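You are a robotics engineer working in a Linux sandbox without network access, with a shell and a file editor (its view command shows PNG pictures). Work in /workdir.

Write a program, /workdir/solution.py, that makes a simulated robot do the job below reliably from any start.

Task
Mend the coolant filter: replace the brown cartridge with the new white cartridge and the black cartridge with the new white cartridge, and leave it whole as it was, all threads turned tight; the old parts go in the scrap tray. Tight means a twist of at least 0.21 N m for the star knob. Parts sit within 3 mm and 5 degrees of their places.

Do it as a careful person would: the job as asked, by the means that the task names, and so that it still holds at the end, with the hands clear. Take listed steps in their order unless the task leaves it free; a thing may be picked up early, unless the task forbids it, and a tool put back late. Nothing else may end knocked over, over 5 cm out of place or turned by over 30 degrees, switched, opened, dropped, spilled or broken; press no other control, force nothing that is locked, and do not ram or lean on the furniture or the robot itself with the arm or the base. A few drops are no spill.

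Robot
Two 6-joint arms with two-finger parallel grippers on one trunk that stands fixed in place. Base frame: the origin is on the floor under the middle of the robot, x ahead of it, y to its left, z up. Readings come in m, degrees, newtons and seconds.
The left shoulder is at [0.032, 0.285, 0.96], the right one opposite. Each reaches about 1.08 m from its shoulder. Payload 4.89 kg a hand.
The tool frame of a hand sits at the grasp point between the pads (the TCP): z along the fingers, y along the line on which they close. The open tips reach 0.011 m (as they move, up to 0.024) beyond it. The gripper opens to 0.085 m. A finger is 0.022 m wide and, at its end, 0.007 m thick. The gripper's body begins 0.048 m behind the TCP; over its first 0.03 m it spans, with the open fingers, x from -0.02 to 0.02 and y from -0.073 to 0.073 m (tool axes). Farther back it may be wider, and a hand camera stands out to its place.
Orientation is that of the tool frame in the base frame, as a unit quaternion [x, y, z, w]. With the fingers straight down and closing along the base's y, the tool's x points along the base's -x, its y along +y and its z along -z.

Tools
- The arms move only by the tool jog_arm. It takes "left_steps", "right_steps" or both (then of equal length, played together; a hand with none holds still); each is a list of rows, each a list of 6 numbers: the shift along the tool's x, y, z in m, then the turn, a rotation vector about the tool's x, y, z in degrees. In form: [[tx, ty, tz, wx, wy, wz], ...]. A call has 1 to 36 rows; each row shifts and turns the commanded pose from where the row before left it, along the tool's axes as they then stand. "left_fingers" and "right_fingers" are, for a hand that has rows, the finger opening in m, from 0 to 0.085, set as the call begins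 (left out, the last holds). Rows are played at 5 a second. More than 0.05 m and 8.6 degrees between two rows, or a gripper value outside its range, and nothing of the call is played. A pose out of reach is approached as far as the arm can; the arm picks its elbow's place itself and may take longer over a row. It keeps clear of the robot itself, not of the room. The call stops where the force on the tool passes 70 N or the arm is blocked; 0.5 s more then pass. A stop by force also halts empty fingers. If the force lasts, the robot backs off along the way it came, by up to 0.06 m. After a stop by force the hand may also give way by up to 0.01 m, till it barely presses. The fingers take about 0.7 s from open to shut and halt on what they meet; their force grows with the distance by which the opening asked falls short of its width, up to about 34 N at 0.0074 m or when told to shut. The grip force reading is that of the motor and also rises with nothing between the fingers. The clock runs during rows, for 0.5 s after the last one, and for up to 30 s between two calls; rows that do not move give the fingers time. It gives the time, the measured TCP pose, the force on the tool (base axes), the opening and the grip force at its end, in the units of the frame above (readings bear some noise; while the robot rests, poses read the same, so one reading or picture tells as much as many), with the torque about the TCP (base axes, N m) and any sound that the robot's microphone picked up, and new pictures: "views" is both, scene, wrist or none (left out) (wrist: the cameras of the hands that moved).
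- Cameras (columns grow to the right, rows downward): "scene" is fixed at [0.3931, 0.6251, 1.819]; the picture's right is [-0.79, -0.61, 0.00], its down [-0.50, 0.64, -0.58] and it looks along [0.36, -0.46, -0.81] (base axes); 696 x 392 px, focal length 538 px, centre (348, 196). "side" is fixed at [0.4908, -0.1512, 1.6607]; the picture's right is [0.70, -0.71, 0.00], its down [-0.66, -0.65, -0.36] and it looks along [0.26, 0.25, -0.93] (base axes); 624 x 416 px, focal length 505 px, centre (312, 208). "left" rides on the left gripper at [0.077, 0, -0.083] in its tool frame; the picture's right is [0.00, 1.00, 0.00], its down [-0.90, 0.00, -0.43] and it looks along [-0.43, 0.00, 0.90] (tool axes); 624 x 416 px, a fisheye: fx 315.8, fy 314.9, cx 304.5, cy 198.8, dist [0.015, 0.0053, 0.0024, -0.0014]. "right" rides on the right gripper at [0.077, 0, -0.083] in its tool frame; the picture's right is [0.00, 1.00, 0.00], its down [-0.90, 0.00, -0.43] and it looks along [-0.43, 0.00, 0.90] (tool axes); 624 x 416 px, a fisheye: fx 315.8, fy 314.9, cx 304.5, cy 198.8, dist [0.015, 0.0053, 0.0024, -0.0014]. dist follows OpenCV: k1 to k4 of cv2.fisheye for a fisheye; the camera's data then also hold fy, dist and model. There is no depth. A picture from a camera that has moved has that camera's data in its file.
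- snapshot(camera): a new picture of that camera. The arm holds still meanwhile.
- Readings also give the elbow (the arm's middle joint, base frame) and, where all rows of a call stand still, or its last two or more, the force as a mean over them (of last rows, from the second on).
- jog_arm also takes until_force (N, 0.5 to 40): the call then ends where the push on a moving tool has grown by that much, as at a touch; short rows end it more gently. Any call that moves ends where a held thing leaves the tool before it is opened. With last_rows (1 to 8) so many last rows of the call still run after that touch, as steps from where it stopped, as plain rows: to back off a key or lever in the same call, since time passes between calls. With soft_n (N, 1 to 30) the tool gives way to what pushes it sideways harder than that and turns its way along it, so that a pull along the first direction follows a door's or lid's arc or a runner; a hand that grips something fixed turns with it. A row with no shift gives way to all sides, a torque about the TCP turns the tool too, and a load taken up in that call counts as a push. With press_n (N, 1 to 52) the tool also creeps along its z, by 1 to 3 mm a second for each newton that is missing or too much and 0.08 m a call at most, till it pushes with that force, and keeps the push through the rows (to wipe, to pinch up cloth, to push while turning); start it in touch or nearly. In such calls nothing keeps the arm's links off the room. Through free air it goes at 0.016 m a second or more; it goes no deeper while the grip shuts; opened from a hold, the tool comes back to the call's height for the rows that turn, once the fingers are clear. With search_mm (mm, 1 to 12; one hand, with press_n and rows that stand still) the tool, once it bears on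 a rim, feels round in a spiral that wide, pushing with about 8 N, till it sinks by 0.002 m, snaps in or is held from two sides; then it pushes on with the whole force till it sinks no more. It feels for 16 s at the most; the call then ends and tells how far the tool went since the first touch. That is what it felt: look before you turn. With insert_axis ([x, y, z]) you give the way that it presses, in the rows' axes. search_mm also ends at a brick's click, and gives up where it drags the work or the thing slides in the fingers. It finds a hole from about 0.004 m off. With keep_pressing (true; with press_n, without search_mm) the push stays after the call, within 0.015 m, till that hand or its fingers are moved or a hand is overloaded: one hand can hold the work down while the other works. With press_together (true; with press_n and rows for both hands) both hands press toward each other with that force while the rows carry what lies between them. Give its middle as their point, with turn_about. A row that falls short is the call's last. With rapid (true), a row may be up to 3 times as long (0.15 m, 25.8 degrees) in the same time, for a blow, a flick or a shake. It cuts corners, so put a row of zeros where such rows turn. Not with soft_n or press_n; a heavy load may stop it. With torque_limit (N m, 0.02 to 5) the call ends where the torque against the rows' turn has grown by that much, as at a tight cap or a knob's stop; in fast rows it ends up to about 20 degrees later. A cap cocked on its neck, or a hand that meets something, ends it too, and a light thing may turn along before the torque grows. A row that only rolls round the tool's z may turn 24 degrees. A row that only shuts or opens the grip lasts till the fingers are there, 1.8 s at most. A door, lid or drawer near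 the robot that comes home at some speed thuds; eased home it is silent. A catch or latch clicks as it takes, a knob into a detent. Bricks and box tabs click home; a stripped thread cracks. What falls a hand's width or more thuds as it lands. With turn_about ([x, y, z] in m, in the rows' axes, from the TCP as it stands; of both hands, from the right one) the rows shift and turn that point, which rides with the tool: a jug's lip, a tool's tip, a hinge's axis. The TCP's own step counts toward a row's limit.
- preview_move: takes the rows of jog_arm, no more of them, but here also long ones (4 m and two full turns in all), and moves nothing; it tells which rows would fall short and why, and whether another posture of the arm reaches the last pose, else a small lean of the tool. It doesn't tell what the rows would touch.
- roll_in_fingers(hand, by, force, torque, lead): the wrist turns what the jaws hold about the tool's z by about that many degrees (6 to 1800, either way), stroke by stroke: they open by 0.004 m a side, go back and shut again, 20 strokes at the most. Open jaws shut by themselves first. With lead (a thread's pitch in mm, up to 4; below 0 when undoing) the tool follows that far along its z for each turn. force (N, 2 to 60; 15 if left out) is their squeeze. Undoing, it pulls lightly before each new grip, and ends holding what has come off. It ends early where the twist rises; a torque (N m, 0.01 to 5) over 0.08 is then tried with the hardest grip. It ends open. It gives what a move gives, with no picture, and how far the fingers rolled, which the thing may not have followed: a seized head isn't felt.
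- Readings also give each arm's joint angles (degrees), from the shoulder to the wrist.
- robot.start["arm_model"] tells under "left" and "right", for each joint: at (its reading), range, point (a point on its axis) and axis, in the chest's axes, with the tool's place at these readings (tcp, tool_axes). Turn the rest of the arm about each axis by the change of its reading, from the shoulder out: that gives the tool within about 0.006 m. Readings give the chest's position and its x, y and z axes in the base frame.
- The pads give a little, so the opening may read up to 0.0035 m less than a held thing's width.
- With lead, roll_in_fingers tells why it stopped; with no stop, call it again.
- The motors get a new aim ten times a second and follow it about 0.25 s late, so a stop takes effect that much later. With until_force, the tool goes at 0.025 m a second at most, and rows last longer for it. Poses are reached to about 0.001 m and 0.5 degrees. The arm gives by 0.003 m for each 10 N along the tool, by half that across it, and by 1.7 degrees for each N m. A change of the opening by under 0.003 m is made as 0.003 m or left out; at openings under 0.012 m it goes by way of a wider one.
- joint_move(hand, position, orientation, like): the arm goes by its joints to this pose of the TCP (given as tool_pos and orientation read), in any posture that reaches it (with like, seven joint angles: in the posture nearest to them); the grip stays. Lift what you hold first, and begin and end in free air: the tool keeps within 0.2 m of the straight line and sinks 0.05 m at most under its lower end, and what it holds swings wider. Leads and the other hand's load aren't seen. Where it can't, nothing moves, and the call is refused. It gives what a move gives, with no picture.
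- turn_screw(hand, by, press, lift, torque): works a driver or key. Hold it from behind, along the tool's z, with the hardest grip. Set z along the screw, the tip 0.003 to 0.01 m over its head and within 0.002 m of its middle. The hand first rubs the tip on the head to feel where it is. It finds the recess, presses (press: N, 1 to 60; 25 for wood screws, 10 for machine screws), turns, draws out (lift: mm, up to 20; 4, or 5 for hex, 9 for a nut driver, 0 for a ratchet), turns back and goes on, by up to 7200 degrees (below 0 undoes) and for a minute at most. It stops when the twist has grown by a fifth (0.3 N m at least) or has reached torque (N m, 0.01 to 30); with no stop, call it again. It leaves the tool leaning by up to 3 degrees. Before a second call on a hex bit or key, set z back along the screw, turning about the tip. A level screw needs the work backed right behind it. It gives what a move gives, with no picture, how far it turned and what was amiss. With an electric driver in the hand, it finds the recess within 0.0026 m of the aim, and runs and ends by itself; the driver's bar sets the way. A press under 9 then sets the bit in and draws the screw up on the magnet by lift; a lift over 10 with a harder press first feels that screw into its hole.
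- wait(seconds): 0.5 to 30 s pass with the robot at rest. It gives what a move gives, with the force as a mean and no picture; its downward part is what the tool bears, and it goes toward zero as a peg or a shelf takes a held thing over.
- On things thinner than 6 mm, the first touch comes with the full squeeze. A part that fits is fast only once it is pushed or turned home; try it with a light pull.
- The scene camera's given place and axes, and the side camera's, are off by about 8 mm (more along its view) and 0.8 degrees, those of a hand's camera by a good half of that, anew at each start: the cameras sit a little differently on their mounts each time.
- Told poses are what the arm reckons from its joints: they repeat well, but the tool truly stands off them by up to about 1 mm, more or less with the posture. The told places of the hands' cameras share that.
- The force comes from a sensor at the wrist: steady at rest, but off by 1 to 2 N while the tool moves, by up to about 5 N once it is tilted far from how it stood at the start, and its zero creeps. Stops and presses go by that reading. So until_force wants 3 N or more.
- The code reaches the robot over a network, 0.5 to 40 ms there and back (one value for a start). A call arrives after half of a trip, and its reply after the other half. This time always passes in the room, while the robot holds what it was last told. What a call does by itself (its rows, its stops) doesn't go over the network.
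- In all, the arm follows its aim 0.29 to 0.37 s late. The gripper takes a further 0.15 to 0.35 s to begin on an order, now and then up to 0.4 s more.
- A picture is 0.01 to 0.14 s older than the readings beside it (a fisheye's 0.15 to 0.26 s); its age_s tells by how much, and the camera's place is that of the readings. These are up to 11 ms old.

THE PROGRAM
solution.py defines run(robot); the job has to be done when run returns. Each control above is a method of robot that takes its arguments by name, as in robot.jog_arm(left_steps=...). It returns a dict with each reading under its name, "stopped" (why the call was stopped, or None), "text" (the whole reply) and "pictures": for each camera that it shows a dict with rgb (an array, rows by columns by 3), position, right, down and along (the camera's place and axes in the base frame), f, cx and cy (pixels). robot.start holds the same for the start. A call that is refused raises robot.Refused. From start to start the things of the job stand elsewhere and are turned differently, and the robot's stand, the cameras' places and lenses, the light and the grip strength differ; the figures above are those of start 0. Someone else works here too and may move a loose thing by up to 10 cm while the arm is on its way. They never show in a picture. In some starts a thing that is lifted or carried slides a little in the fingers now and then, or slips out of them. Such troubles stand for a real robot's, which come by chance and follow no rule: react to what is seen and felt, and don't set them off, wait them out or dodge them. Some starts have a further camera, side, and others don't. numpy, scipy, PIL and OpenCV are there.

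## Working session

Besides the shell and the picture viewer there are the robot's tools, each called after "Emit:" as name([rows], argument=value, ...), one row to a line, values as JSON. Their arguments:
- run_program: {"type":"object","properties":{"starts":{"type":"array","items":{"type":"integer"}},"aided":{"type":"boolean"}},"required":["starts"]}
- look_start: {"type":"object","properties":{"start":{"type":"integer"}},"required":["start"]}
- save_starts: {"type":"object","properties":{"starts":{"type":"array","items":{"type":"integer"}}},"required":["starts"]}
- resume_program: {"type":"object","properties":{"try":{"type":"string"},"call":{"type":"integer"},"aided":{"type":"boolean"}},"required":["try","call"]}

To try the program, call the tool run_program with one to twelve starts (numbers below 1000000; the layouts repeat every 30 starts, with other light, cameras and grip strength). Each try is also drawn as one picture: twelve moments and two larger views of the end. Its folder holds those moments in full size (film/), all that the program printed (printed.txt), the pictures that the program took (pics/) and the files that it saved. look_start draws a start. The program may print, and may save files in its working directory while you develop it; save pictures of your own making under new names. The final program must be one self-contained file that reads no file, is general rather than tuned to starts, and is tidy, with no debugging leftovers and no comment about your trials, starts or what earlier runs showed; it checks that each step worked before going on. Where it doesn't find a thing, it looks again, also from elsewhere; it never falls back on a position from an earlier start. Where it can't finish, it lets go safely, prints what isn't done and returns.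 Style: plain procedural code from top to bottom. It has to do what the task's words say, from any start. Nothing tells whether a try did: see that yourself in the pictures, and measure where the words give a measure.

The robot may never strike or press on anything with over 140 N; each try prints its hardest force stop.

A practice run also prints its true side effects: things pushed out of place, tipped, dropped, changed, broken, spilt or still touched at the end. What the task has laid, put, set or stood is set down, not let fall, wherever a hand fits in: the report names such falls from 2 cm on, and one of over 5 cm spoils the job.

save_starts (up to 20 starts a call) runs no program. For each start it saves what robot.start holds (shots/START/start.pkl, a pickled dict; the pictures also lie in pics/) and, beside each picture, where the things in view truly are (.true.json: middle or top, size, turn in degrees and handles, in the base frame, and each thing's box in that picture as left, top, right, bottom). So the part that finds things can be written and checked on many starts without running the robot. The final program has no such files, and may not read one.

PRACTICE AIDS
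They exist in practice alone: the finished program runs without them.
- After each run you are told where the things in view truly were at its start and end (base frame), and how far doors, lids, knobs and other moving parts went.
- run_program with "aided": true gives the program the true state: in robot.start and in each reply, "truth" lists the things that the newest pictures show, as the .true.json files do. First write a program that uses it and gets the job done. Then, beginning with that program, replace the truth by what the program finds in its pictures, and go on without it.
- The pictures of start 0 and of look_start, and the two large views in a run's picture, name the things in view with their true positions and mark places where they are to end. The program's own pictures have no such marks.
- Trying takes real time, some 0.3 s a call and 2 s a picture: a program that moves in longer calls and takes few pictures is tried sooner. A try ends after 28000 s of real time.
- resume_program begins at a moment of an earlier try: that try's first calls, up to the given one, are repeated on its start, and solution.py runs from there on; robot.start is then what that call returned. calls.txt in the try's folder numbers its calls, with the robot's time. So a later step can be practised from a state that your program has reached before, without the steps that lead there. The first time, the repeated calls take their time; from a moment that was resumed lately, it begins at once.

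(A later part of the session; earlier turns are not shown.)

View /workdir/v/a.png

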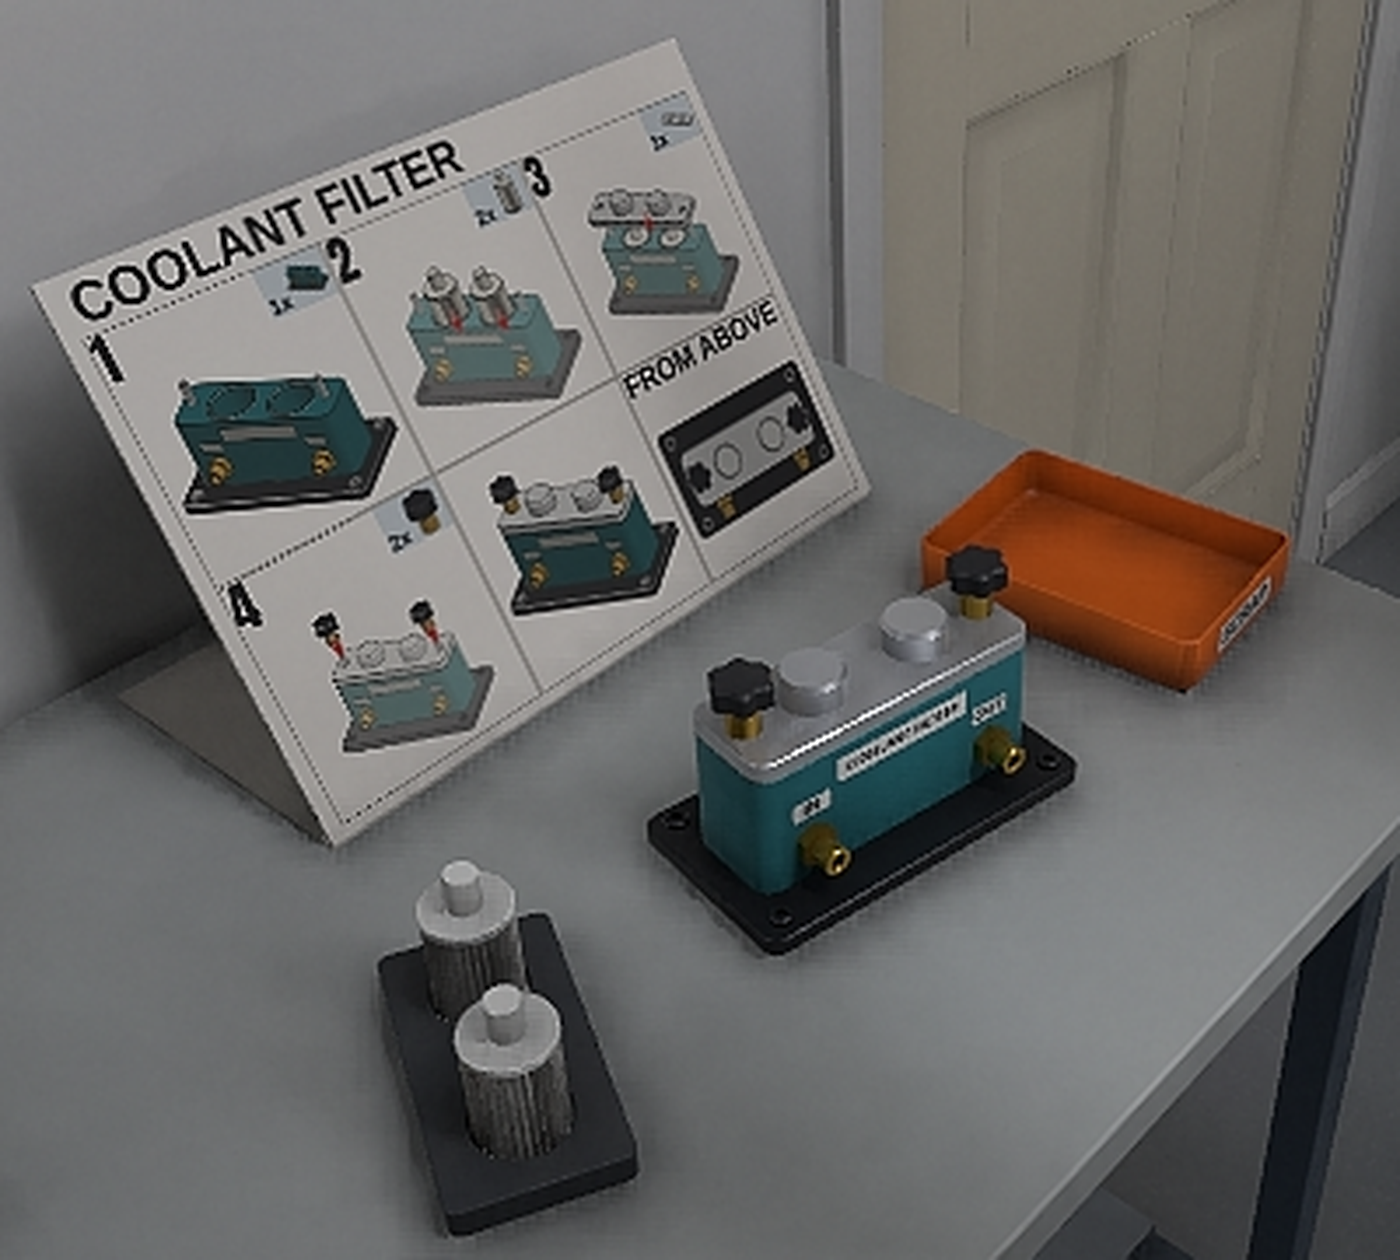

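View /workdir/v/side4.png

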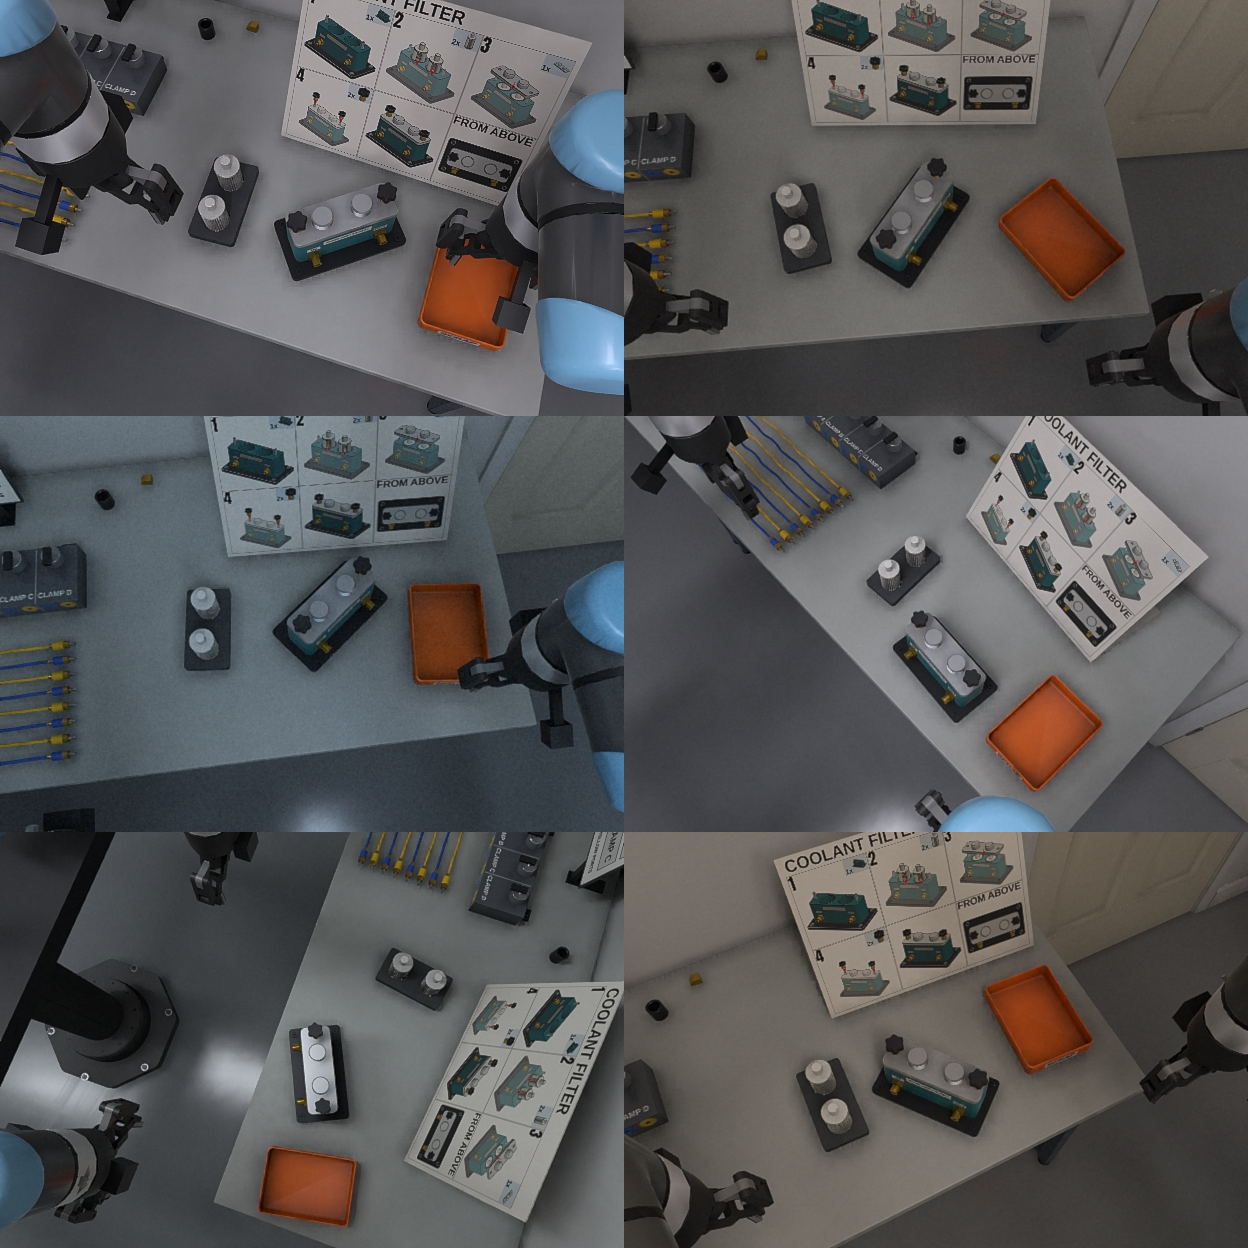

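```bash
cd /workdir; mkdir -p dev; cat > dev/base.py <<'E'
import numpy as np, pickle
from scipy.spatial.transform import Rotation as Rot
S = {}
def upd(r):
    S['r'] = r
    return r
def pose(h):
    r = S['r']
    return np.array(r[h+'_tool_pos']), Rot.from_quat(r[h+'_orientation']).as_matrix()
def down(yaw, lean=0.0, lean_dir=0.0):
    R = Rot.from_euler('z', yaw, degrees=True).as_matrix() @ np.diag([-1., 1, -1])
    a = np.radians(lean_dir)
    return Rot.from_rotvec(np.radians(lean)*np.array([np.sin(a), -np.cos(a), 0])).as_matrix() @ R
def rows_to(p0, R0, p1, R1, step=0.04, astep=8.0):
    rv = Rot.from_matrix(R0.T @ R1).as_rotvec()
    n = int(max(1, np.ceil(np.linalg.norm(p1-p0)/step), np.ceil(np.degrees(np.linalg.norm(rv))/astep)))
    rows = []; R = R0
    for i in range(n):
        rows.append([*(R.T @ (p1-p0)/n), *np.degrees(rv/n)])
        R = R @ Rot.from_rotvec(rv/n).as_matrix()
    return [[float(x) for x in r] for r in rows]
def jog(h, rows, fingers=None, **kw):
    if fingers is not None: kw[h+'_fingers'] = fingers
    for i in range(0, len(rows), 36):
        r = upd(S['robot'].jog_arm(**{h+'_steps': rows[i:i+36]}, **kw))
        if r['stopped']: break
    return r
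def move(h, p, R=None, fingers=None, step=0.04, **kw):
    p0, R0 = pose(h)
    if R is None: R = R0
    r = jog(h, rows_to(p0, R0, np.array(p, float), R, step), fingers, **kw)
    p1, R1 = pose(h)
    print(f"t={r['t']:.1f} move {h} to {np.round(p,4)} err {np.round((p1-p)*1000,1)} ang {np.degrees(Rot.from_matrix(R1@R.T).as_rotvec()).round(2)} F {r[h+'_force']} T {r[h+'_ft_torque']} w {r[h+'_gripper_width']} g {r[h+'_gripper_force']} stop {r['stopped']}")
    return r
def grip(h, w):
    r = jog(h, [[0]*6], w)
    print(f"t={r['t']:.1f} grip {h} {w} pos {r[h+'_tool_pos']} F {r[h+'_force']} T {r[h+'_ft_torque']} w {r[h+'_gripper_width']} g {r[h+'_gripper_force']} stop {r['stopped']}")
    return r
def snap(h, name):
    r = upd(S['robot'].snapshot(camera=h))
    pickle.dump(r, open(name+'.pkl', 'wb'))
    return r
def truth(r, name):
    return [t for t in r['truth'] if t['name'] == name and 'centre' in t]
def brief(r):
    print('\n'.join(l for l in r['text'].split('\n') if not l.startswith(('chest','left_elbow','right_elbow'))))
E
cat > dev/e1.py <<'E'
def run(robot):
    S['robot'] = robot; upd(robot.start)
    H = truth(robot.start, 'filter housing')[0]
    c = np.array(H['centre']); yaw = H['yaw']+90
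    ks = sorted([np.array(t['centre']) for t in truth(robot.start, 'star knob')], key=lambda p: -p[1])
    print(c, yaw, ks)
    h = 'left'
    move(h, [c[0]-0.03, c[1], 0.98], down(yaw)); r = snap(h, 'a0'); brief(r); print(r.keys(), r['pictures'].keys())
    move(h, [c[0]-0.02, c[1], 0.91], down(yaw)); snap(h, 'a1')
    move(h, [c[0]-0.09, c[1]-0.04, 0.88], down(yaw, 35, yaw)); snap(h, 'a2')
    move(h, [c[0]-0.02, c[1], 0.93], down(yaw))
    k = ks[0]
    move(h, [k[0], k[1], 0.93], down(yaw)); snap(h, 'a3')
    move(h, [k[0], k[1], 0.874], down(yaw), fingers=0.045); snap(h, 'a4')
    grip(h, 0.0); snap(h, 'a5')
    for i in range(3):
        r = upd(robot.roll_in_fingers(hand=h, by=-720, force=30, lead=-1.25)); brief(r)
        r = snap(h, f'b{i}'); print(truth(r, 'star knob'))
E
cat dev/base.py dev/e1.py > solution.py
```

```text
(no output)
```

Emit:
run_program(starts=[0], aided=true)

```text
start 0: the program crashed; ended at 2 s after 2 calls; force stops 0; side effects: none; picture: runs/003_start0/film.png
truly, at the start (base frame, m): filter housing middle [0.799, 0.016, 0.793], turned -64.0 degrees; white cartridge middle [0.743, 0.261, 0.788], turned -122.0 degrees; white cartridge middle [0.808, 0.221, 0.788], turned -122.0 degrees; filter lid middle [0.799, 0.016, 0.835], turned -64.0 degrees; star knob middle [0.767, 0.081, 0.848], turned -64.0 degrees; star knob middle [0.831, -0.049, 0.848], turned -64.0 degrees; scrap tray top [0.758, -0.207, 0.746], turned -89.0 degrees; scrap tray middle [0.758, -0.207, 0.759], turned -89.0 degrees; cartridge stand middle [0.776, 0.241, 0.749], turned -122.0 degrees
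truly, at the end (base frame, m): filter housing middle [0.799, 0.016, 0.793], turned -64.0 degrees; white cartridge middle [0.743, 0.261, 0.788], turned -122.0 degrees; white cartridge middle [0.808, 0.221, 0.788], turned -122.0 degrees; filter lid middle [0.799, 0.016, 0.835], turned -64.0 degrees; star knob middle [0.767, 0.081, 0.848], turned -64.0 degrees; star knob middle [0.831, -0.049, 0.848], turned -64.0 degrees; scrap tray top [0.758, -0.207, 0.746], turned -89.0 degrees; coolant filter leaflet middle [1.017, 0.099, 0.873], turned -88.0 degrees; scrap tray middle [0.758, -0.207, 0.759], turned -89.0 degrees; cartridge stand middle [0.776, 0.241, 0.749], turned -122.0 degrees
[0.799 0.016 0.793] 26.0 [array([0.767, 0.081, 0.848]), array([ 0.831, -0.049,  0.848])]
t=2.3 move left to [0.769 0.016 0.98 ] err [-0.4 -0.4  0.8] ang [-0.14  0.09 -0.23] F [0.0, -0.1, 0.0] T [-0.01, 0.01, -0.01] w 0.0852 g 0.0 stop None
taken
dict_keys(['stopped', 'text', 'taken', 'truth', 'pictures']) dict_keys(['left'])
Traceback (most recent call last):
  File "solution.py", line 55, in run
    move(h, [c[0]-0.02, c[1], 0.91], down(yaw)); snap(h, 'a1')
    ~~~~^^^^^^^^^^^^^^^^^^^^^^^^^^^^^^^^^^^^^^^
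  File "solution.py", line 29, in move
    p0, R0 = pose(h)
             ~~~~^^^
  File "solution.py", line 9, in pose
    return np.array(r[h+'_tool_pos']), Rot.from_quat(r[h+'_orientation']).as_matrix()
                    ~^^^^^^^^^^^^^^^
KeyError: 'left_tool_pos'
```

```bash
cd /workdir; python3 - <<'E'
s=open('dev/base.py').read()
s=s.replace("""    r = upd(S['robot'].snapshot(camera=h))
""","""    r = {**S['r'], **S['robot'].snapshot(camera=h)}
""")
open('dev/base.py','w').write(s)
E
sed -i "s/; brief(r); print(r.keys(), r\['pictures'\].keys())//" dev/e1.py; cat dev/base.py dev/e1.py > solution.py
```

```text
(no output)
```

Emit:
run_program(starts=[0], aided=true)

```text
start 0: the program ran to its end; ended at 219 s after 19 calls; force stops 0; side effects: star knob is still touched; picture: runs/004_start0/film.png
truly, at the start (base frame, m): filter housing middle [0.799, 0.016, 0.793], turned -64.0 degrees; white cartridge middle [0.743, 0.261, 0.788], turned -122.0 degrees; white cartridge middle [0.808, 0.221, 0.788], turned -122.0 degrees; filter lid middle [0.799, 0.016, 0.835], turned -64.0 degrees; star knob middle [0.767, 0.081, 0.848], turned -64.0 degrees; star knob middle [0.831, -0.049, 0.848], turned -64.0 degrees; scrap tray top [0.758, -0.207, 0.746], turned -89.0 degrees; scrap tray middle [0.758, -0.207, 0.759], turned -89.0 degrees; cartridge stand middle [0.776, 0.241, 0.749], turned -122.0 degrees
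truly, at the end (base frame, m): filter housing middle [0.799, 0.016, 0.793], turned -64.0 degrees; white cartridge middle [0.743, 0.261, 0.788], turned -122.0 degrees; white cartridge middle [0.808, 0.221, 0.788], turned -122.0 degrees; filter lid middle [0.799, 0.016, 0.835], turned -64.0 degrees; star knob middle [0.767, 0.081, 0.86], turned -63.0 degrees; star knob middle [0.831, -0.049, 0.848], turned -64.0 degrees; scrap tray top [0.758, -0.207, 0.746], turned -89.0 degrees; cartridge stand middle [0.776, 0.241, 0.749], turned -122.0 degrees; coolant filter leaflet middle [1.017, 0.099, 0.873], turned -88.0 degrees; scrap tray middle [0.758, -0.207, 0.759], turned -89.0 degrees
6.2, 0.0, 63.8, 109.4, 89.8, 41.4]
right_tool_pos: [0.637, -0.277, 1.039]
right_orientation: [0.0, 1.0, 0.0, 0.0]
right_force: [-0.5, 0.1, -0.4]
right_mean force: [-0.35, 0.28, -0.33]
right_ft_torque: [-0.04, -0.07, 0.0]
right_gripper_width: 0.0852
right_gripper_force: 0.0
right_joint angles: [0.9, 13.4, 0.0, 90.3, 103.6, 90.0, 0.9]
fingers rolled: -720.0
strokes: 6
[{'name': 'star knob', 'centre': [0.767, 0.081, 0.85], 'size': [0.032, 0.028, 0.031], 'yaw': -64.0, 'tilt': 0, 'foot_top_z': [0.835, 0.866]}, {'name': 'star knob', 'centre': [0.831, -0.049, 0.848], 'size': [0.032, 0.028, 0.031], 'yaw': -64.0, 'tilt': 0, 'foot_top_z': [0.832, 0.863]}]
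t: 149.1
left_tool_pos: [0.7672, 0.0815, 0.8807]
left_orientation: [-0.224, 0.974, -0.01, -0.004]
left_force: [0.3, -0.5, -0.1]
left_mean force: [0.16, -0.55, 0.13]
left_ft_torque: [0.07, 0.06, 0.02]
left_gripper_width: 0.0477
left_gripper_force: 0.0
left_joint angles: [15.4, 45.6, 0.0, 64.6, 110.2, 88.8, 41.3]
right_tool_pos: [0.637, -0.277, 1.039]
right_orientation: [0.0, 1.0, 0.0, 0.0]
right_force: [-1.4, -0.2, -0.2]
right_mean force: [-1.38, -0.44, -0.3]
right_ft_torque: [0.02, -0.19, 0.01]
right_gripper_width: 0.0852
right_gripper_force: 0.0
right_joint angles: [0.9, 13.4, 0.0, 90.3, 103.6, 90.0, 0.9]
fingers rolled: -720.0
strokes: 6
[{'name': 'star knob', 'centre': [0.767, 0.081, 0.853], 'size': [0.032, 0.028, 0.031], 'yaw': -64.0, 'tilt': 0, 'foot_top_z': [0.837, 0.868]}, {'name': 'star knob', 'centre': [0.831, -0.049, 0.848], 'size': [0.032, 0.028, 0.031], 'yaw': -64.0, 'tilt': 0, 'foot_top_z': [0.832, 0.863]}]
t: 218.8
left_tool_pos: [0.7678, 0.0816, 0.8886]
left_orientation: [-0.23, 0.973, -0.008, -0.006]
left_force: [0.4, -0.2, -0.9]
left_ft_torque: [0.04, 0.07, -0.01]
left_gripper_width: 0.0321
left_gripper_force: 34.0
left_joint angles: [15.4, 45.3, 0.0, 63.7, 108.9, 88.9, 42.0]
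right_tool_pos: [0.637, -0.277, 1.039]
right_orientation: [0.0, 1.0, 0.0, 0.0]
right_force: [-1.1, -0.9, -0.3]
right_ft_torque: [0.13, -0.16, 0.0]
right_gripper_width: 0.0852
right_gripper_force: 0.1
right_joint angles: [0.9, 13.4, 0.0, 90.3, 103.6, 90.0, 0.9]
fingers rolled: -720.0
strokes: 6
stopped: it has come off its thread and is still held
[{'name': 'star knob', 'centre': [0.767, 0.081, 0.86], 'size': [0.032, 0.028, 0.031], 'yaw': -63.0, 'tilt': 0, 'foot_top_z': [0.845, 0.876]}, {'name': 'star knob', 'centre': [0.831, -0.049, 0.848], 'size': [0.032, 0.028, 0.031], 'yaw': -64.0, 'tilt': 0, 'foot_top_z': [0.832, 0.863]}]
```

```bash
cd /workdir; ls runs/004_start0 runs/004_start0/pics; head -30 runs/004_start0/printed.txt | cut -c1-250; cat runs/004_start0/calls.txt | cut -c1-150; cat > dev/mont.py <<'E'
import sys,pickle,numpy as np
from PIL import Image
def load(f):
    if f.endswith('.pkl'):
        d=pickle.load(open(f,'rb')); return Image.fromarray(list(d['pictures'].values())[0]['rgb'])
    return Image.open(f).convert('RGB')
out=sys.argv[1]; cols=int(sys.argv[2]); sc=float(sys.argv[3]); fs=sys.argv[4:]
crop=None
if ',' in fs[0]: crop=tuple(map(int,fs[0].split(','))); fs=fs[1:]
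ims=[load(f) for f in fs]
if crop: ims=[i.crop(crop) for i in ims]
ims=[i.resize((int(i.width*sc),int(i.height*sc)),Image.LANCZOS) for i in ims]
w=max(i.width for i in ims);h=max(i.height for i in ims)
W=Image.new('RGB',(w*cols,h*((len(ims)+cols-1)//cols)))
for k,i in enumerate(ims): W.paste(i,((k%cols)*w,(k//cols)*h))
W.save(out)
E
python3 dev/mont.py v/a.png 2 1.1 runs/004_start0/{a0,a1,a2,a3,a5,b2}.pkl
```

```text
runs/004_start0:
a0.pkl
a1.pkl
a2.pkl
a3.pkl
a4.pkl
a5.pkl
b0.pkl
b1.pkl
b2.pkl
calls.txt
film
film.png
pics
printed.txt
solution.py

runs/004_start0/pics:
000_left.json
000_left.png
000_right.json
000_right.png
000_scene.json
000_scene.png
000_side.json
000_side.png
002_left.json
002_left.png
004_left.json
004_left.png
006_left.json
006_left.png
010_left.json
010_left.png
012_left.json
012_left.png
014_left.json
014_left.png
017_left.json
017_left.png
020_left.json
020_left.png
023_left.json
023_left.png
[0.799 0.016 0.793] 26.0 [array([0.767, 0.081, 0.848]), array([ 0.831, -0.049,  0.848])]
t=2.3 move left to [0.769 0.016 0.98 ] err [-0.7 -0.2  1. ] ang [ 0.09  0.14 -0.12] F [-0.1, 0.0, 0.7] T [-0.02, 0.0, -0.02] w 0.0852 g 0.0 stop None
t=3.3 move left to [0.779 0.016 0.91 ] err [ 0.4  0.1 -0.3] ang [-0.03  0.11 -0.12] F [-0.4, -0.5, 0.1] T [0.07, -0.02, 0.01] w 0.0852 g 0.0 stop None
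t=5.0 move left to [ 0.709 -0.024  0.88 ] err [ 0.7  0.2 -0.5] ang [-0.22 -0.55  0.07] F [1.3, -1.9, 0.4] T [0.23, 0.2, 0.19] w 0.0852 g 0.1 stop None
t=6.6 move left to [0.779 0.016 0.93 ] err [ 0.2 -0.9 -1. ] ang [0.09 0.14 0.24] F [-0.2, 0.0, 0.1] T [-0.03, -0.04, 0.01] w 0.0852 g 0.0 stop None
t=7.8 move left to [0.767 0.081 0.93 ] err [0.1 0.9 0.1] ang [-0.03  0.11  0.35] F [0.2, -0.2, 0.1] T [0.02, 0.05, 0.0] w 0.0852 g 0.2 stop None
t=8.8 move left to [0.767 0.081 0.874] err [-0.7  0.   0.7] ang [-0.03  0.11 -0.23] F [-0.5, -0.4, 0.6] T [0.06, -0.05, 0.02] w 0.0453 g 0.0 stop None
t=11.1 grip left 0.0 pos [0.7664, 0.0809, 0.8749] F [0.3, -1.6, 0.8] T [0.06, -0.03, 0.02] w 0.0321 g 33.6 stop None
t: 79.2
left_tool_pos: [0.7677, 0.0813, 0.8777]
left_orientation: [-0.222, 0.975, 0.001, -0.006]
left_force: [-0.2, -0.5, -0.2]
left_mean force: [-0.29, -0.57, -0.27]
left_ft_torque: [0.06, 0.0, 0.02]
left_gripper_width: 0.0477
left_gripper_force: 0.0
left_joint angles: [15.7, 46.2, 0.0, 63.8, 109.4, 89.8, 41.4]
right_tool_pos: [0.637, -0.277, 1.039]
right_orientation: [0.0, 1.0, 0.0, 0.0]
right_force: [-0.5, 0.1, -0.4]
right_mean force: [-0.35, 0.28, -0.33]
right_ft_torque: [-0.04, -0.07, 0.0]
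right_gripper_width: 0.0852
right_gripper_force: 0.0
right_joint angles: [0.9, 13.4, 0.0, 90.3, 103.6, 90.0, 0.9]
fingers rolled: -720.0
strokes: 6
[{'name': 'star knob', 'centre': [0.767, 0.081, 0.85], 'size': [0.032, 0.028, 0.031], 'yaw': -64.0, 'tilt': 0, 'foot_top_z': [0.835, 0.866]}, {'name': 'star knob', 'centre': [0.831, -0.049, 0.848], 'size': [0.032, 0.028, 0.031], 'yaw': -64.0, 'tilt':
t: 149.1
left_tool_pos: [0.7672, 0.0815, 0.8807]
1 2.3 s jog_arm
2 2.3 s snapshot
3 3.3 s jog_arm
4 3.3 s snapshot
5 5.0 s jog_arm
6 5.0 s snapshot
7 6.6 s jog_arm
8 7.8 s jog_arm
9 7.8 s snapshot
10 8.8 s jog_arm
11 8.8 s snapshot
12 11.1 s jog_arm
13 11.1 s snapshot
14 79.2 s roll_in_fingers
15 79.2 s snapshot
16 149.1 s roll_in_fingers
17 149.1 s snapshot
18 218.8 s roll_in_fingers
19 218.8 s snapshot
```

View /workdir/v/a.png

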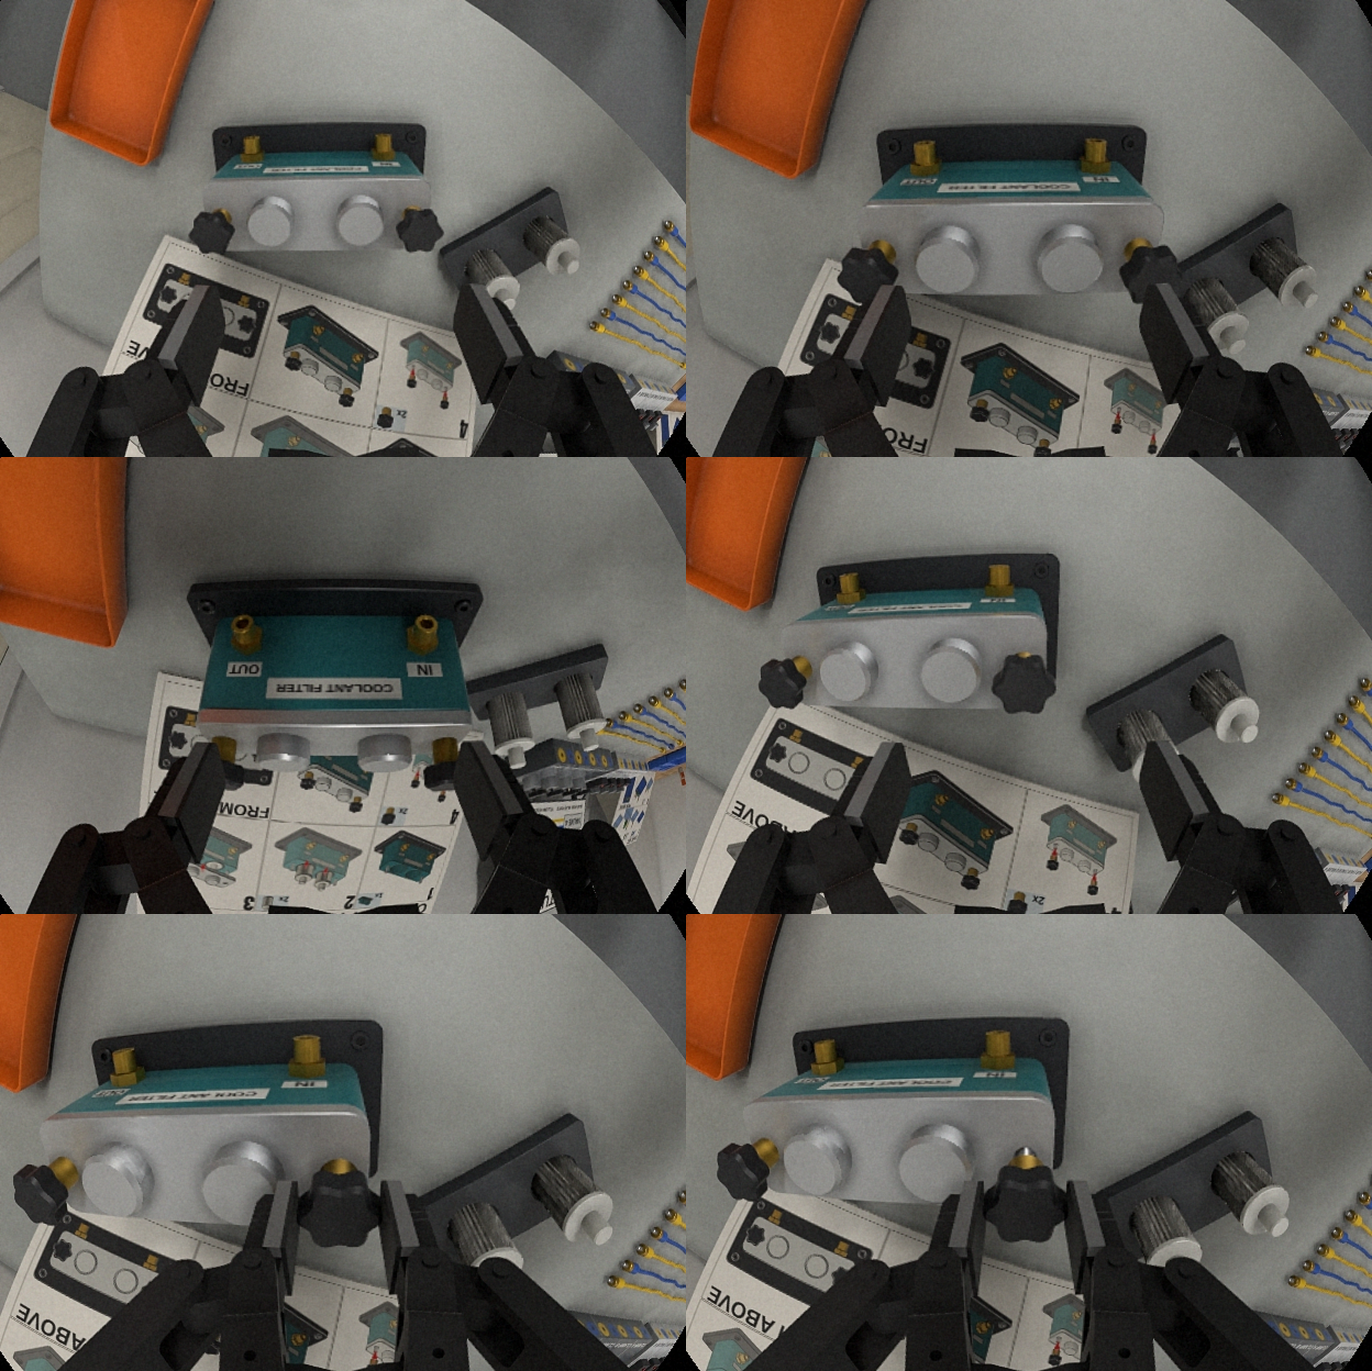

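```bash
cd /workdir; cat > dev/e2.py <<'E'
import time
def run(robot):
    S['robot'] = robot; upd(robot.wait(seconds=0.5))
    h = 'left'; yaw = 26.0
    c = np.array([0.799, 0.016, 0.74])
    p, R = pose(h)
    move(h, p+[0,0,0.03], down(yaw))
    snap(h, 'c0')
    move(h, [0.66, 0.13, 0.92], down(0))
    move(h, [0.66, 0.13, 0.80])
    r = move(h, [0.66, 0.13, 0.77], step=0.002, until_force=4)
    grip(h, 0.05)
    move(h, [0.66, 0.13, 0.86]); r = snap(h, 'c1'); print(truth(r, 'star knob'))
    k = np.array([0.831, -0.049, 0])
    move(h, [0.66, 0.13, 0.93])
    move(h, [0.66, 0.35, 0.98])
    h = 'right'
    move(h, [k[0], k[1], 0.93], down(yaw))
    for a in (30, 15, 90):
        move(h, [k[0], k[1], 0.874], down(yaw+a), fingers=0.045)
        grip(h, 0.0); grip(h, 0.045)
    move(h, [k[0], k[1], 0.874], down(yaw-90), fingers=0.045)
    grip(h, 0.0)
    for i in range(8):
        r = jog(h, [[0,0,0,0,0,-2.0]]); print(r['t'], r[h+'_ft_torque'], r[h+'_gripper_width'], r['stopped'])
    r = jog(h, [[0,0,-0.00125*20.5/360,0,0,-20.5]]*8); brief(r)
    for i in range(14):
        grip(h, 0.042)
        r = jog(h, [[0,0,0,0,0,22.5]]*8); 
        grip(h, 0.0)
        r = jog(h, [[0,0,-0.00125*22.5/360,0,0,-22.5]]*8); print(r['t'], r[h+'_tool_pos'], r[h+'_force'], r[h+'_ft_torque'], r[h+'_gripper_width'], r['stopped'])
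        if i >= 7:
            r = jog(h, [[0,0,-0.002,0,0,0],[0]*6,[0]*6]); print('  pull', r['t'], r[h+'_tool_pos'], r[h+'_force'], r['stopped'])
            if abs(r[h+'_force'][2]) < 2: break
            r = jog(h, [[0,0,0.002,0,0,0]])
    p, R = pose(h)
    move(h, p+[0,0,0.03])
    r = snap(h, 'c2'); print(truth(r, 'star knob'))
    move(h, [0.66, -0.07, 0.92], down(0))
    move(h, [0.66, -0.07, 0.80])
    r = move(h, [0.66, -0.07, 0.77], step=0.002, until_force=4)
    grip(h, 0.05)
    move(h, [0.66, -0.07, 0.93], fingers=0.085); r = snap(h, 'c3'); print(truth(r, 'star knob'))
    move(h, [c[0], c[1], 0.93], down(yaw)); r = snap(h, 'c4')
E
cat dev/base.py dev/e2.py > solution.py
```

```text
(no output)
```

Emit:
resume_program(try="004_start0", call=18, aided=true)

```text
start 0: the program ran to its end; ended at 345 s after 76 calls; force stops 1, the hardest at 85 N; side effects: none; picture: runs/005_start0/film.png
truly, at the start (base frame, m): filter housing middle [0.799, 0.016, 0.793], turned -64.0 degrees; white cartridge middle [0.743, 0.261, 0.788], turned -122.0 degrees; white cartridge middle [0.808, 0.221, 0.788], turned -122.0 degrees; filter lid middle [0.799, 0.016, 0.835], turned -64.0 degrees; star knob middle [0.767, 0.081, 0.848], turned -64.0 degrees; star knob middle [0.831, -0.049, 0.848], turned -64.0 degrees; scrap tray top [0.758, -0.207, 0.746], turned -89.0 degrees; scrap tray middle [0.758, -0.207, 0.759], turned -89.0 degrees; cartridge stand middle [0.776, 0.241, 0.749], turned -122.0 degrees
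truly, at the end (base frame, m): filter housing middle [0.746, 0.014, 0.793], turned -94.0 degrees; white cartridge middle [0.743, 0.261, 0.788], turned -122.0 degrees; white cartridge middle [0.808, 0.221, 0.788], turned -122.0 degrees; filter lid middle [0.746, 0.014, 0.835], turned -94.0 degrees; star knob middle [0.66, 0.13, 0.755], turned -90.0 degrees; star knob middle [0.74, -0.058, 0.852], turned -116.0 degrees; scrap tray top [0.758, -0.207, 0.746], turned -89.0 degrees; coolant filter leaflet middle [1.017, 0.099, 0.873], turned -88.0 degrees; cartridge stand middle [0.776, 0.241, 0.749], turned -122.0 degrees; yellow hose plug middle [0.656, 0.51, 0.747], turned 170.0 degrees; blue hose plug middle [0.684, 0.51, 0.747], turned 170.0 degrees; blue hose plug middle [0.628, 0.51, 0.747], turned 170.0 degrees; yellow hose plug middle [0.712, 0.51, 0.747], turned 170.0 degrees; scrap tray middle [0.758, -0.207, 0.759], turned -89.0 degrees; blue hose plug middle [0.74, 0.51, 0.747], turned 170.0 degrees; yellow hose plug middle [0.768, 0.51, 0.747], turned 170.0 degrees
0 pos [0.8297, -0.0433, 0.8806] F [1.9, -15.6, 4.6] T [-0.02, -0.1, -0.03] w 0.0312 g 33.7 stop None
314.0 [0.8292, -0.0435, 0.8806] [-2.2, -13.9, 1.8] [0.15, -0.2, -0.06] 0.0279 None
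t=315.6 grip right 0.042 pos [0.8292, -0.0437, 0.8805] F [-0.2, -0.5, -1.0] T [0.07, -0.03, 0.0] w 0.0417 g 0.0 stop None
t=320.1 grip right 0.0 pos [0.8296, -0.0433, 0.881] F [2.2, -14.5, 1.8] T [0.18, -0.02, 0.01] w 0.0312 g 33.5 stop None
322.4 [0.8291, -0.0434, 0.8808] [-1.7, -14.2, -1.2] [0.02, -0.31, -0.02] 0.0279 None
  pull 323.6 [0.8296, -0.043, 0.8808] [2.7, -9.6, -1.2] None
t=324.6 move right to [ 0.8296 -0.043   0.9108] err [-3.1  6.6 -6.1] ang [-0.17  0.45  0.33] F [-3.0, 2.3, -22.5] T [-0.16, -0.25, 0.04] w 0.0279 g 33.7 stop None
[{'name': 'star knob', 'centre': [0.66, 0.13, 0.755], 'size': [0.032, 0.028, 0.031], 'yaw': -90.0, 'tilt': 0, 'foot_top_z': [0.74, 0.771]}, {'name': 'star knob', 'centre': [0.83, -0.038, 0.874], 'size': [0.032, 0.028, 0.031], 'yaw': -107.0, 'tilt': 8, 'foot_top_z': [0.856, 0.893]}]
t=325.4 move right to [ 0.66 -0.07  0.92] err [166.7  32.9 -11.9] ang [   0.17   -3.19 -166.65] F [-1.5, 2.0, -22.6] T [-0.25, -0.16, 0.0] w 0.0279 g 33.8 stop None
t=327.4 move right to [ 0.66 -0.07  0.8 ] err [27.8  9.5 62.6] ang [ 2.5  -5.6  -0.22] F [-0.4, 0.0, 0.1] T [0.02, -0.03, 0.01] w 0.0 g 27.0 stop stopped in row 6 (right hand): the force on the tool passed its limit at 85 N (the readings are from after the stop); the commanded pose is now the measured one
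t=337.7 move right to [ 0.66 -0.07  0.77] err [2.2 2.3 5.9] ang [-0.17  0.44  0.11] F [0.0, -1.3, 0.2] T [0.19, 0.01, 0.05] w 0.0 g 28.2 stop stopped in row 10 (right hand): the force on the tool changed by as much as was asked; the commanded pose now lies on the row's line, as far along as the tool got
t=339.1 grip right 0.05 pos [0.6622, -0.0677, 0.7759] F [-0.1, -1.2, -0.3] T [0.18, 0.0, 0.05] w 0.0501 g 0.1 stop None
t=340.5 move right to [ 0.66 -0.07  0.93] err [-0.2 -0.7 -0.5] ang [0. 0. 0.] F [-0.7, -0.3, -0.6] T [0.04, -0.07, -0.02] w 0.0852 g 0.0 stop None
[{'name': 'star knob', 'centre': [0.66, 0.13, 0.755], 'size': [0.032, 0.028, 0.031], 'yaw': -90.0, 'tilt': 0, 'foot_top_z': [0.74, 0.771]}, {'name': 'star knob', 'centre': [0.74, -0.058, 0.852], 'size': [0.032, 0.028, 0.031], 'yaw': -116.0, 'tilt': 0, 'foot_top_z': [0.836, 0.867]}]
t=345.4 move right to [0.799 0.016 0.93 ] err [ 0.1  0.2 -0.1] ang [-0.03  0.11  0.13] F [-1.2, -0.8, -1.0] T [0.12, -0.17, 0.02] w 0.0852 g 0.1 stop None
```

```bash
cd /workdir; ls runs
```

```text
003_start0
004_start0
005_start0
```

```bash
cd /workdir; grep -v '^left_\|^right_\(joint\|mean\|orient\)' runs/005_start0/printed.txt | cut -c1-230 | head -72
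```

```text
t=220.6 move left to [0.7676 0.0819 0.9189] err [ 0.  -0.2  0.3] ang [-0.11 -0.03  0.13] F [0.8, -0.3, -0.5] T [0.02, 0.14, 0.0] w 0.0321 g 34.1 stop None
t=222.1 move left to [0.66 0.13 0.92] err [-0.4  0.4 -0.2] ang [ 0.   -0.23  0.34] F [0.2, 0.1, 0.3] T [0.0, 0.05, 0.01] w 0.0321 g 33.5 stop None
t=223.3 move left to [0.66 0.13 0.8 ] err [-0.4  0.1  0.7] ang [ 0.   -0.11  0.  ] F [-0.6, -0.5, -0.2] T [0.07, -0.05, 0.03] w 0.0321 g 33.9 stop None
t=225.9 move left to [0.66 0.13 0.77] err [-0.4 -0.1 14.1] ang [-0.    0.11 -0.  ] F [0.1, -0.5, 1.2] T [0.06, 0.01, 0.03] w 0.0321 g 34.2 stop stopped in row 11 (left hand): the force on the tool changed by as much as was asked; 
t=227.3 grip left 0.05 pos [0.6596, 0.1299, 0.7841] F [0.3, -0.3, 0.5] T [0.06, 0.07, 0.03] w 0.0504 g 0.0 stop None
t=228.4 move left to [0.66 0.13 0.86] err [0.9 0.4 0.2] ang [ 0.   -0.11  0.  ] F [0.8, -0.7, -0.4] T [0.12, 0.14, 0.01] w 0.0504 g 0.1 stop None
[{'name': 'star knob', 'centre': [0.66, 0.13, 0.755], 'size': [0.032, 0.028, 0.031], 'yaw': -90.0, 'tilt': 0, 'foot_top_z': [0.74, 0.771]}, {'name': 'star knob', 'centre': [0.831, -0.049, 0.848], 'size': [0.032, 0.028, 0.031], 'ya
t=229.4 move left to [0.66 0.13 0.93] err [-0.1 -0.1 -0.1] ang [-0.    0.11 -0.  ] F [0.1, -0.3, -0.7] T [0.04, 0.04, 0.0] w 0.0504 g 0.1 stop None
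t=231.3 move left to [0.66 0.35 0.98] err [ 1.4 -0.5 -0.1] ang [-0.11  0.11 -0.  ] F [0.0, 0.0, -0.2] T [0.02, 0.04, 0.01] w 0.0504 g 0.0 stop None
t=233.8 move right to [ 0.831 -0.049  0.93 ] err [-0.3  0.   0.2] ang [0.   0.   0.02] F [-0.7, -0.1, -0.1] T [0.01, -0.09, -0.01] w 0.0852 g 0.0 stop None
t=235.2 move right to [ 0.831 -0.049  0.874] err [-0.1  0.4 -0.8] ang [-0.01  0.26  0.05] F [-1.0, -0.9, 0.8] T [0.13, -0.13, 0.02] w 0.0453 g 0.2 stop None
t=236.4 grip right 0.0 pos [0.8307, -0.0485, 0.8744] F [0.1, 0.4, 0.8] T [0.13, 0.09, 0.01] w 0.0276 g 34.0 stop None
t=237.7 grip right 0.045 pos [0.8313, -0.0492, 0.8734] F [-0.6, -0.3, -0.8] T [0.04, -0.08, 0.0] w 0.0456 g 0.1 stop None
t=238.7 move right to [ 0.831 -0.049  0.874] err [-0.3 -0.3  0.2] ang [-0.03 -0.25 -0.29] F [-0.6, -0.5, -0.4] T [0.05, -0.08, -0.01] w 0.0456 g 0.2 stop None
t=240.7 grip right 0.0 pos [0.8304, -0.0486, 0.8742] F [-1.9, 1.0, -0.7] T [0.18, -0.02, 0.02] w 0.0309 g 34.1 stop None
t=242.1 grip right 0.045 pos [0.8304, -0.0486, 0.8741] F [-0.4, -0.8, -1.1] T [0.12, -0.06, 0.0] w 0.0456 g 0.1 stop None
t=244.8 move right to [ 0.831 -0.049  0.874] err [0.5 0.2 0.5] ang [ 0.26 -0.02  0.09] F [-0.5, -0.8, -0.7] T [0.11, -0.07, 0.0] w 0.0456 g 0.1 stop None
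t=246.2 grip right 0.0 pos [0.8309, -0.0492, 0.8746] F [-3.1, -1.2, 0.5] T [-0.03, 0.0, 0.01] w 0.0276 g 34.3 stop None
t=247.4 grip right 0.045 pos [0.8318, -0.0486, 0.8742] F [-0.6, 0.1, -0.2] T [0.01, -0.09, 0.0] w 0.0456 g 0.1 stop None
t=250.2 move right to [ 0.831 -0.049  0.874] err [0.5 1.7 0.1] ang [   0.15   -0.25 -103.94] F [-1.0, -0.1, -1.0] T [0.03, -0.14, 0.0] w 0.0456 g 0.1 stop None
t=251.7 grip right 0.0 pos [0.8317, -0.0482, 0.8743] F [1.0, -1.4, -0.6] T [-0.14, -0.14, -0.03] w 0.0309 g 33.3 stop None
252.5 [-0.08, -0.17, -0.02] 0.0309 None
253.3 [0.05, -0.11, -0.04] 0.0309 None
254.2 [0.21, 0.02, -0.01] 0.0309 None
255.0 [0.21, 0.05, -0.05] 0.0309 None
255.8 [0.17, 0.04, -0.02] 0.0309 None
256.6 [0.15, -0.07, -0.02] 0.0309 None
257.5 [0.17, 0.0, 0.0] 0.0309 None
258.3 [0.12, -0.11, 0.04] 0.0309 None
t: 259.1
right_tool_pos: [0.8322, -0.0441, 0.8738]
right_force: [7.3, -14.5, -0.3]
right_ft_torque: [0.18, -0.11, -0.01]
right_gripper_width: 0.0309
right_gripper_force: 33.2
right hand out of reach, approached as far as the arm can: row 1 (row 1: joint 6 at its end (1 is at the shoulder); short by 0.001 m and 20.0 degrees)
right joints allow a turn about the tool's z of: [350.0, 0.0]
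t=261.0 grip right 0.042 pos [0.8322, -0.0442, 0.8739] F [-0.4, -0.3, -0.5] T [0.04, -0.07, 0.01] w 0.0423 g 0.1 stop None
t=264.6 grip right 0.0 pos [0.8302, -0.0444, 0.8761] F [0.7, -14.4, 1.1] T [-0.28, -0.14, 0.03] w 0.0315 g 33.6 stop None
267.1 [0.8306, -0.0444, 0.8765] [3.5, -16.3, 1.3] [0.29, -0.08, -0.03] 0.0315 None
t=268.7 grip right 0.042 pos [0.8306, -0.0445, 0.8765] F [-0.5, -1.2, 0.0] T [0.16, -0.06, 0.0] w 0.042 g 0.1 stop None
t=272.1 grip right 0.0 pos [0.8291, -0.0446, 0.877] F [-1.5, -15.5, 3.7] T [-0.09, -0.14, 0.03] w 0.0285 g 33.6 stop None
274.4 [0.8316, -0.0439, 0.8769] [6.2, -13.7, 0.3] [0.08, -0.39, -0.01] 0.0279 None
t=276.2 grip right 0.042 pos [0.8316, -0.0441, 0.8769] F [-0.4, -0.9, -1.1] T [0.12, -0.07, 0.02] w 0.0417 g 0.1 stop None
t=279.9 grip right 0.0 pos [0.8292, -0.0441, 0.8776] F [-1.9, -15.4, 4.2] T [-0.06, 0.03, -0.01] w 0.0279 g 33.4 stop None
282.2 [0.8322, -0.0433, 0.8777] [9.2, -11.7, -0.5] [0.16, -0.28, 0.01] 0.0279 None
t=283.9 grip right 0.042 pos [0.832, -0.0431, 0.8778] F [-0.2, -1.3, -0.2] T [0.19, -0.04, 0.02] w 0.0417 g 0.0 stop None
t=287.5 grip right 0.0 pos [0.8295, -0.044, 0.8785] F [-0.8, -17.0, 4.7] T [-0.06, -0.03, 0.0] w 0.03 g 34.1 stop None
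289.7 [0.8303, -0.0437, 0.8784] [0.2, -15.7, 1.8] [0.07, -0.24, -0.04] 0.0276 None
t=291.8 grip right 0.042 pos [0.8303, -0.0438, 0.8784] F [-0.4, -0.5, -0.6] T [0.08, -0.06, 0.01] w 0.0417 g 0.0 stop None
t=296.0 grip right 0.0 pos [0.8298, -0.0436, 0.8787] F [1.5, -13.5, 2.8] T [-0.14, -0.08, 0.01] w 0.03 g 34.3 stop None
298.2 [0.83, -0.0434, 0.8792] [2.1, -14.4, 1.6] [0.0, -0.2, -0.04] 0.0276 None
t=299.8 grip right 0.042 pos [0.8301, -0.0436, 0.8792] F [0.1, -0.5, -0.5] T [0.08, 0.01, 0.0] w 0.0417 g 0.1 stop None
t=303.4 grip right 0.0 pos [0.8295, -0.0436, 0.8799] F [-0.5, -14.9, 3.6] T [-0.26, -0.15, -0.01] w 0.0303 g 34.0 stop None
305.6 [0.8299, -0.0435, 0.88] [-1.5, -14.4, 2.3] [0.22, -0.31, -0.05] 0.0276 None
t=307.7 grip right 0.042 pos [0.8299, -0.0436, 0.88] F [-1.1, -1.1, 0.3] T [0.17, -0.16, 0.01] w 0.0417 g 0.1 stop None
t=311.8 grip right 0.0 pos [0.8297, -0.0433, 0.8806] F [1.9, -15.6, 4.6] T [-0.02, -0.1, -0.03] w 0.0312 g 33.7 stop None
314.0 [0.8292, -0.0435, 0.8806] [-2.2, -13.9, 1.8] [0.15, -0.2, -0.06] 0.0279 None
t=315.6 grip right 0.042 pos [0.8292, -0.0437, 0.8805] F [-0.2, -0.5, -1.0] T [0.07, -0.03, 0.0] w 0.0417 g 0.0 stop None
t=320.1 grip right 0.0 pos [0.8296, -0.0433, 0.881] F [2.2, -14.5, 1.8] T [0.18, -0.02, 0.01] w 0.0312 g 33.5 stop None
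322.4 [0.8291, -0.0434, 0.8808] [-1.7, -14.2, -1.2] [0.02, -0.31, -0.02] 0.0279 None
  pull 323.6 [0.8296, -0.043, 0.8808] [2.7, -9.6, -1.2] None
t=324.6 move right to [ 0.8296 -0.043   0.9108] err [-3.1  6.6 -6.1] ang [-0.17  0.45  0.33] F [-3.0, 2.3, -22.5] T [-0.16, -0.25, 0.04] w 0.0279 g 33.7 stop None
[{'name': 'star knob', 'centre': [0.66, 0.13, 0.755], 'size': [0.032, 0.028, 0.031], 'yaw': -90.0, 'tilt': 0, 'foot_top_z': [0.74, 0.771]}, {'name': 'star knob', 'centre': [0.83, -0.038, 0.874], 'size': [0.032, 0.028, 0.031], 'yaw
t=325.4 move right to [ 0.66 -0.07  0.92] err [166.7  32.9 -11.9] ang [   0.17   -3.19 -166.65] F [-1.5, 2.0, -22.6] T [-0.25, -0.16, 0.0] w 0.0279 g 33.8 stop None
t=327.4 move right to [ 0.66 -0.07  0.8 ] err [27.8  9.5 62.6] ang [ 2.5  -5.6  -0.22] F [-0.4, 0.0, 0.1] T [0.02, -0.03, 0.01] w 0.0 g 27.0 stop stopped in row 6 (right hand): the force on the tool passed its limit at 85 N (the r
t=337.7 move right to [ 0.66 -0.07  0.77] err [2.2 2.3 5.9] ang [-0.17  0.44  0.11] F [0.0, -1.3, 0.2] T [0.19, 0.01, 0.05] w 0.0 g 28.2 stop stopped in row 10 (right hand): the force on the tool changed by as much as was asked; t
t=339.1 grip right 0.05 pos [0.6622, -0.0677, 0.7759] F [-0.1, -1.2, -0.3] T [0.18, 0.0, 0.05] w 0.0501 g 0.1 stop None
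t=340.5 move right to [ 0.66 -0.07  0.93] err [-0.2 -0.7 -0.5] ang [0. 0. 0.] F [-0.7, -0.3, -0.6] T [0.04, -0.07, -0.02] w 0.0852 g 0.0 stop None
[{'name': 'star knob', 'centre': [0.66, 0.13, 0.755], 'size': [0.032, 0.028, 0.031], 'yaw': -90.0, 'tilt': 0, 'foot_top_z': [0.74, 0.771]}, {'name': 'star knob', 'centre': [0.74, -0.058, 0.852], 'size': [0.032, 0.028, 0.031], 'yaw
t=345.4 move right to [0.799 0.016 0.93 ] err [ 0.1  0.2 -0.1] ang [-0.03  0.11  0.13] F [-1.2, -0.8, -1.0] T [0.12, -0.17, 0.02] w 0.0852 g 0.1 stop None
```

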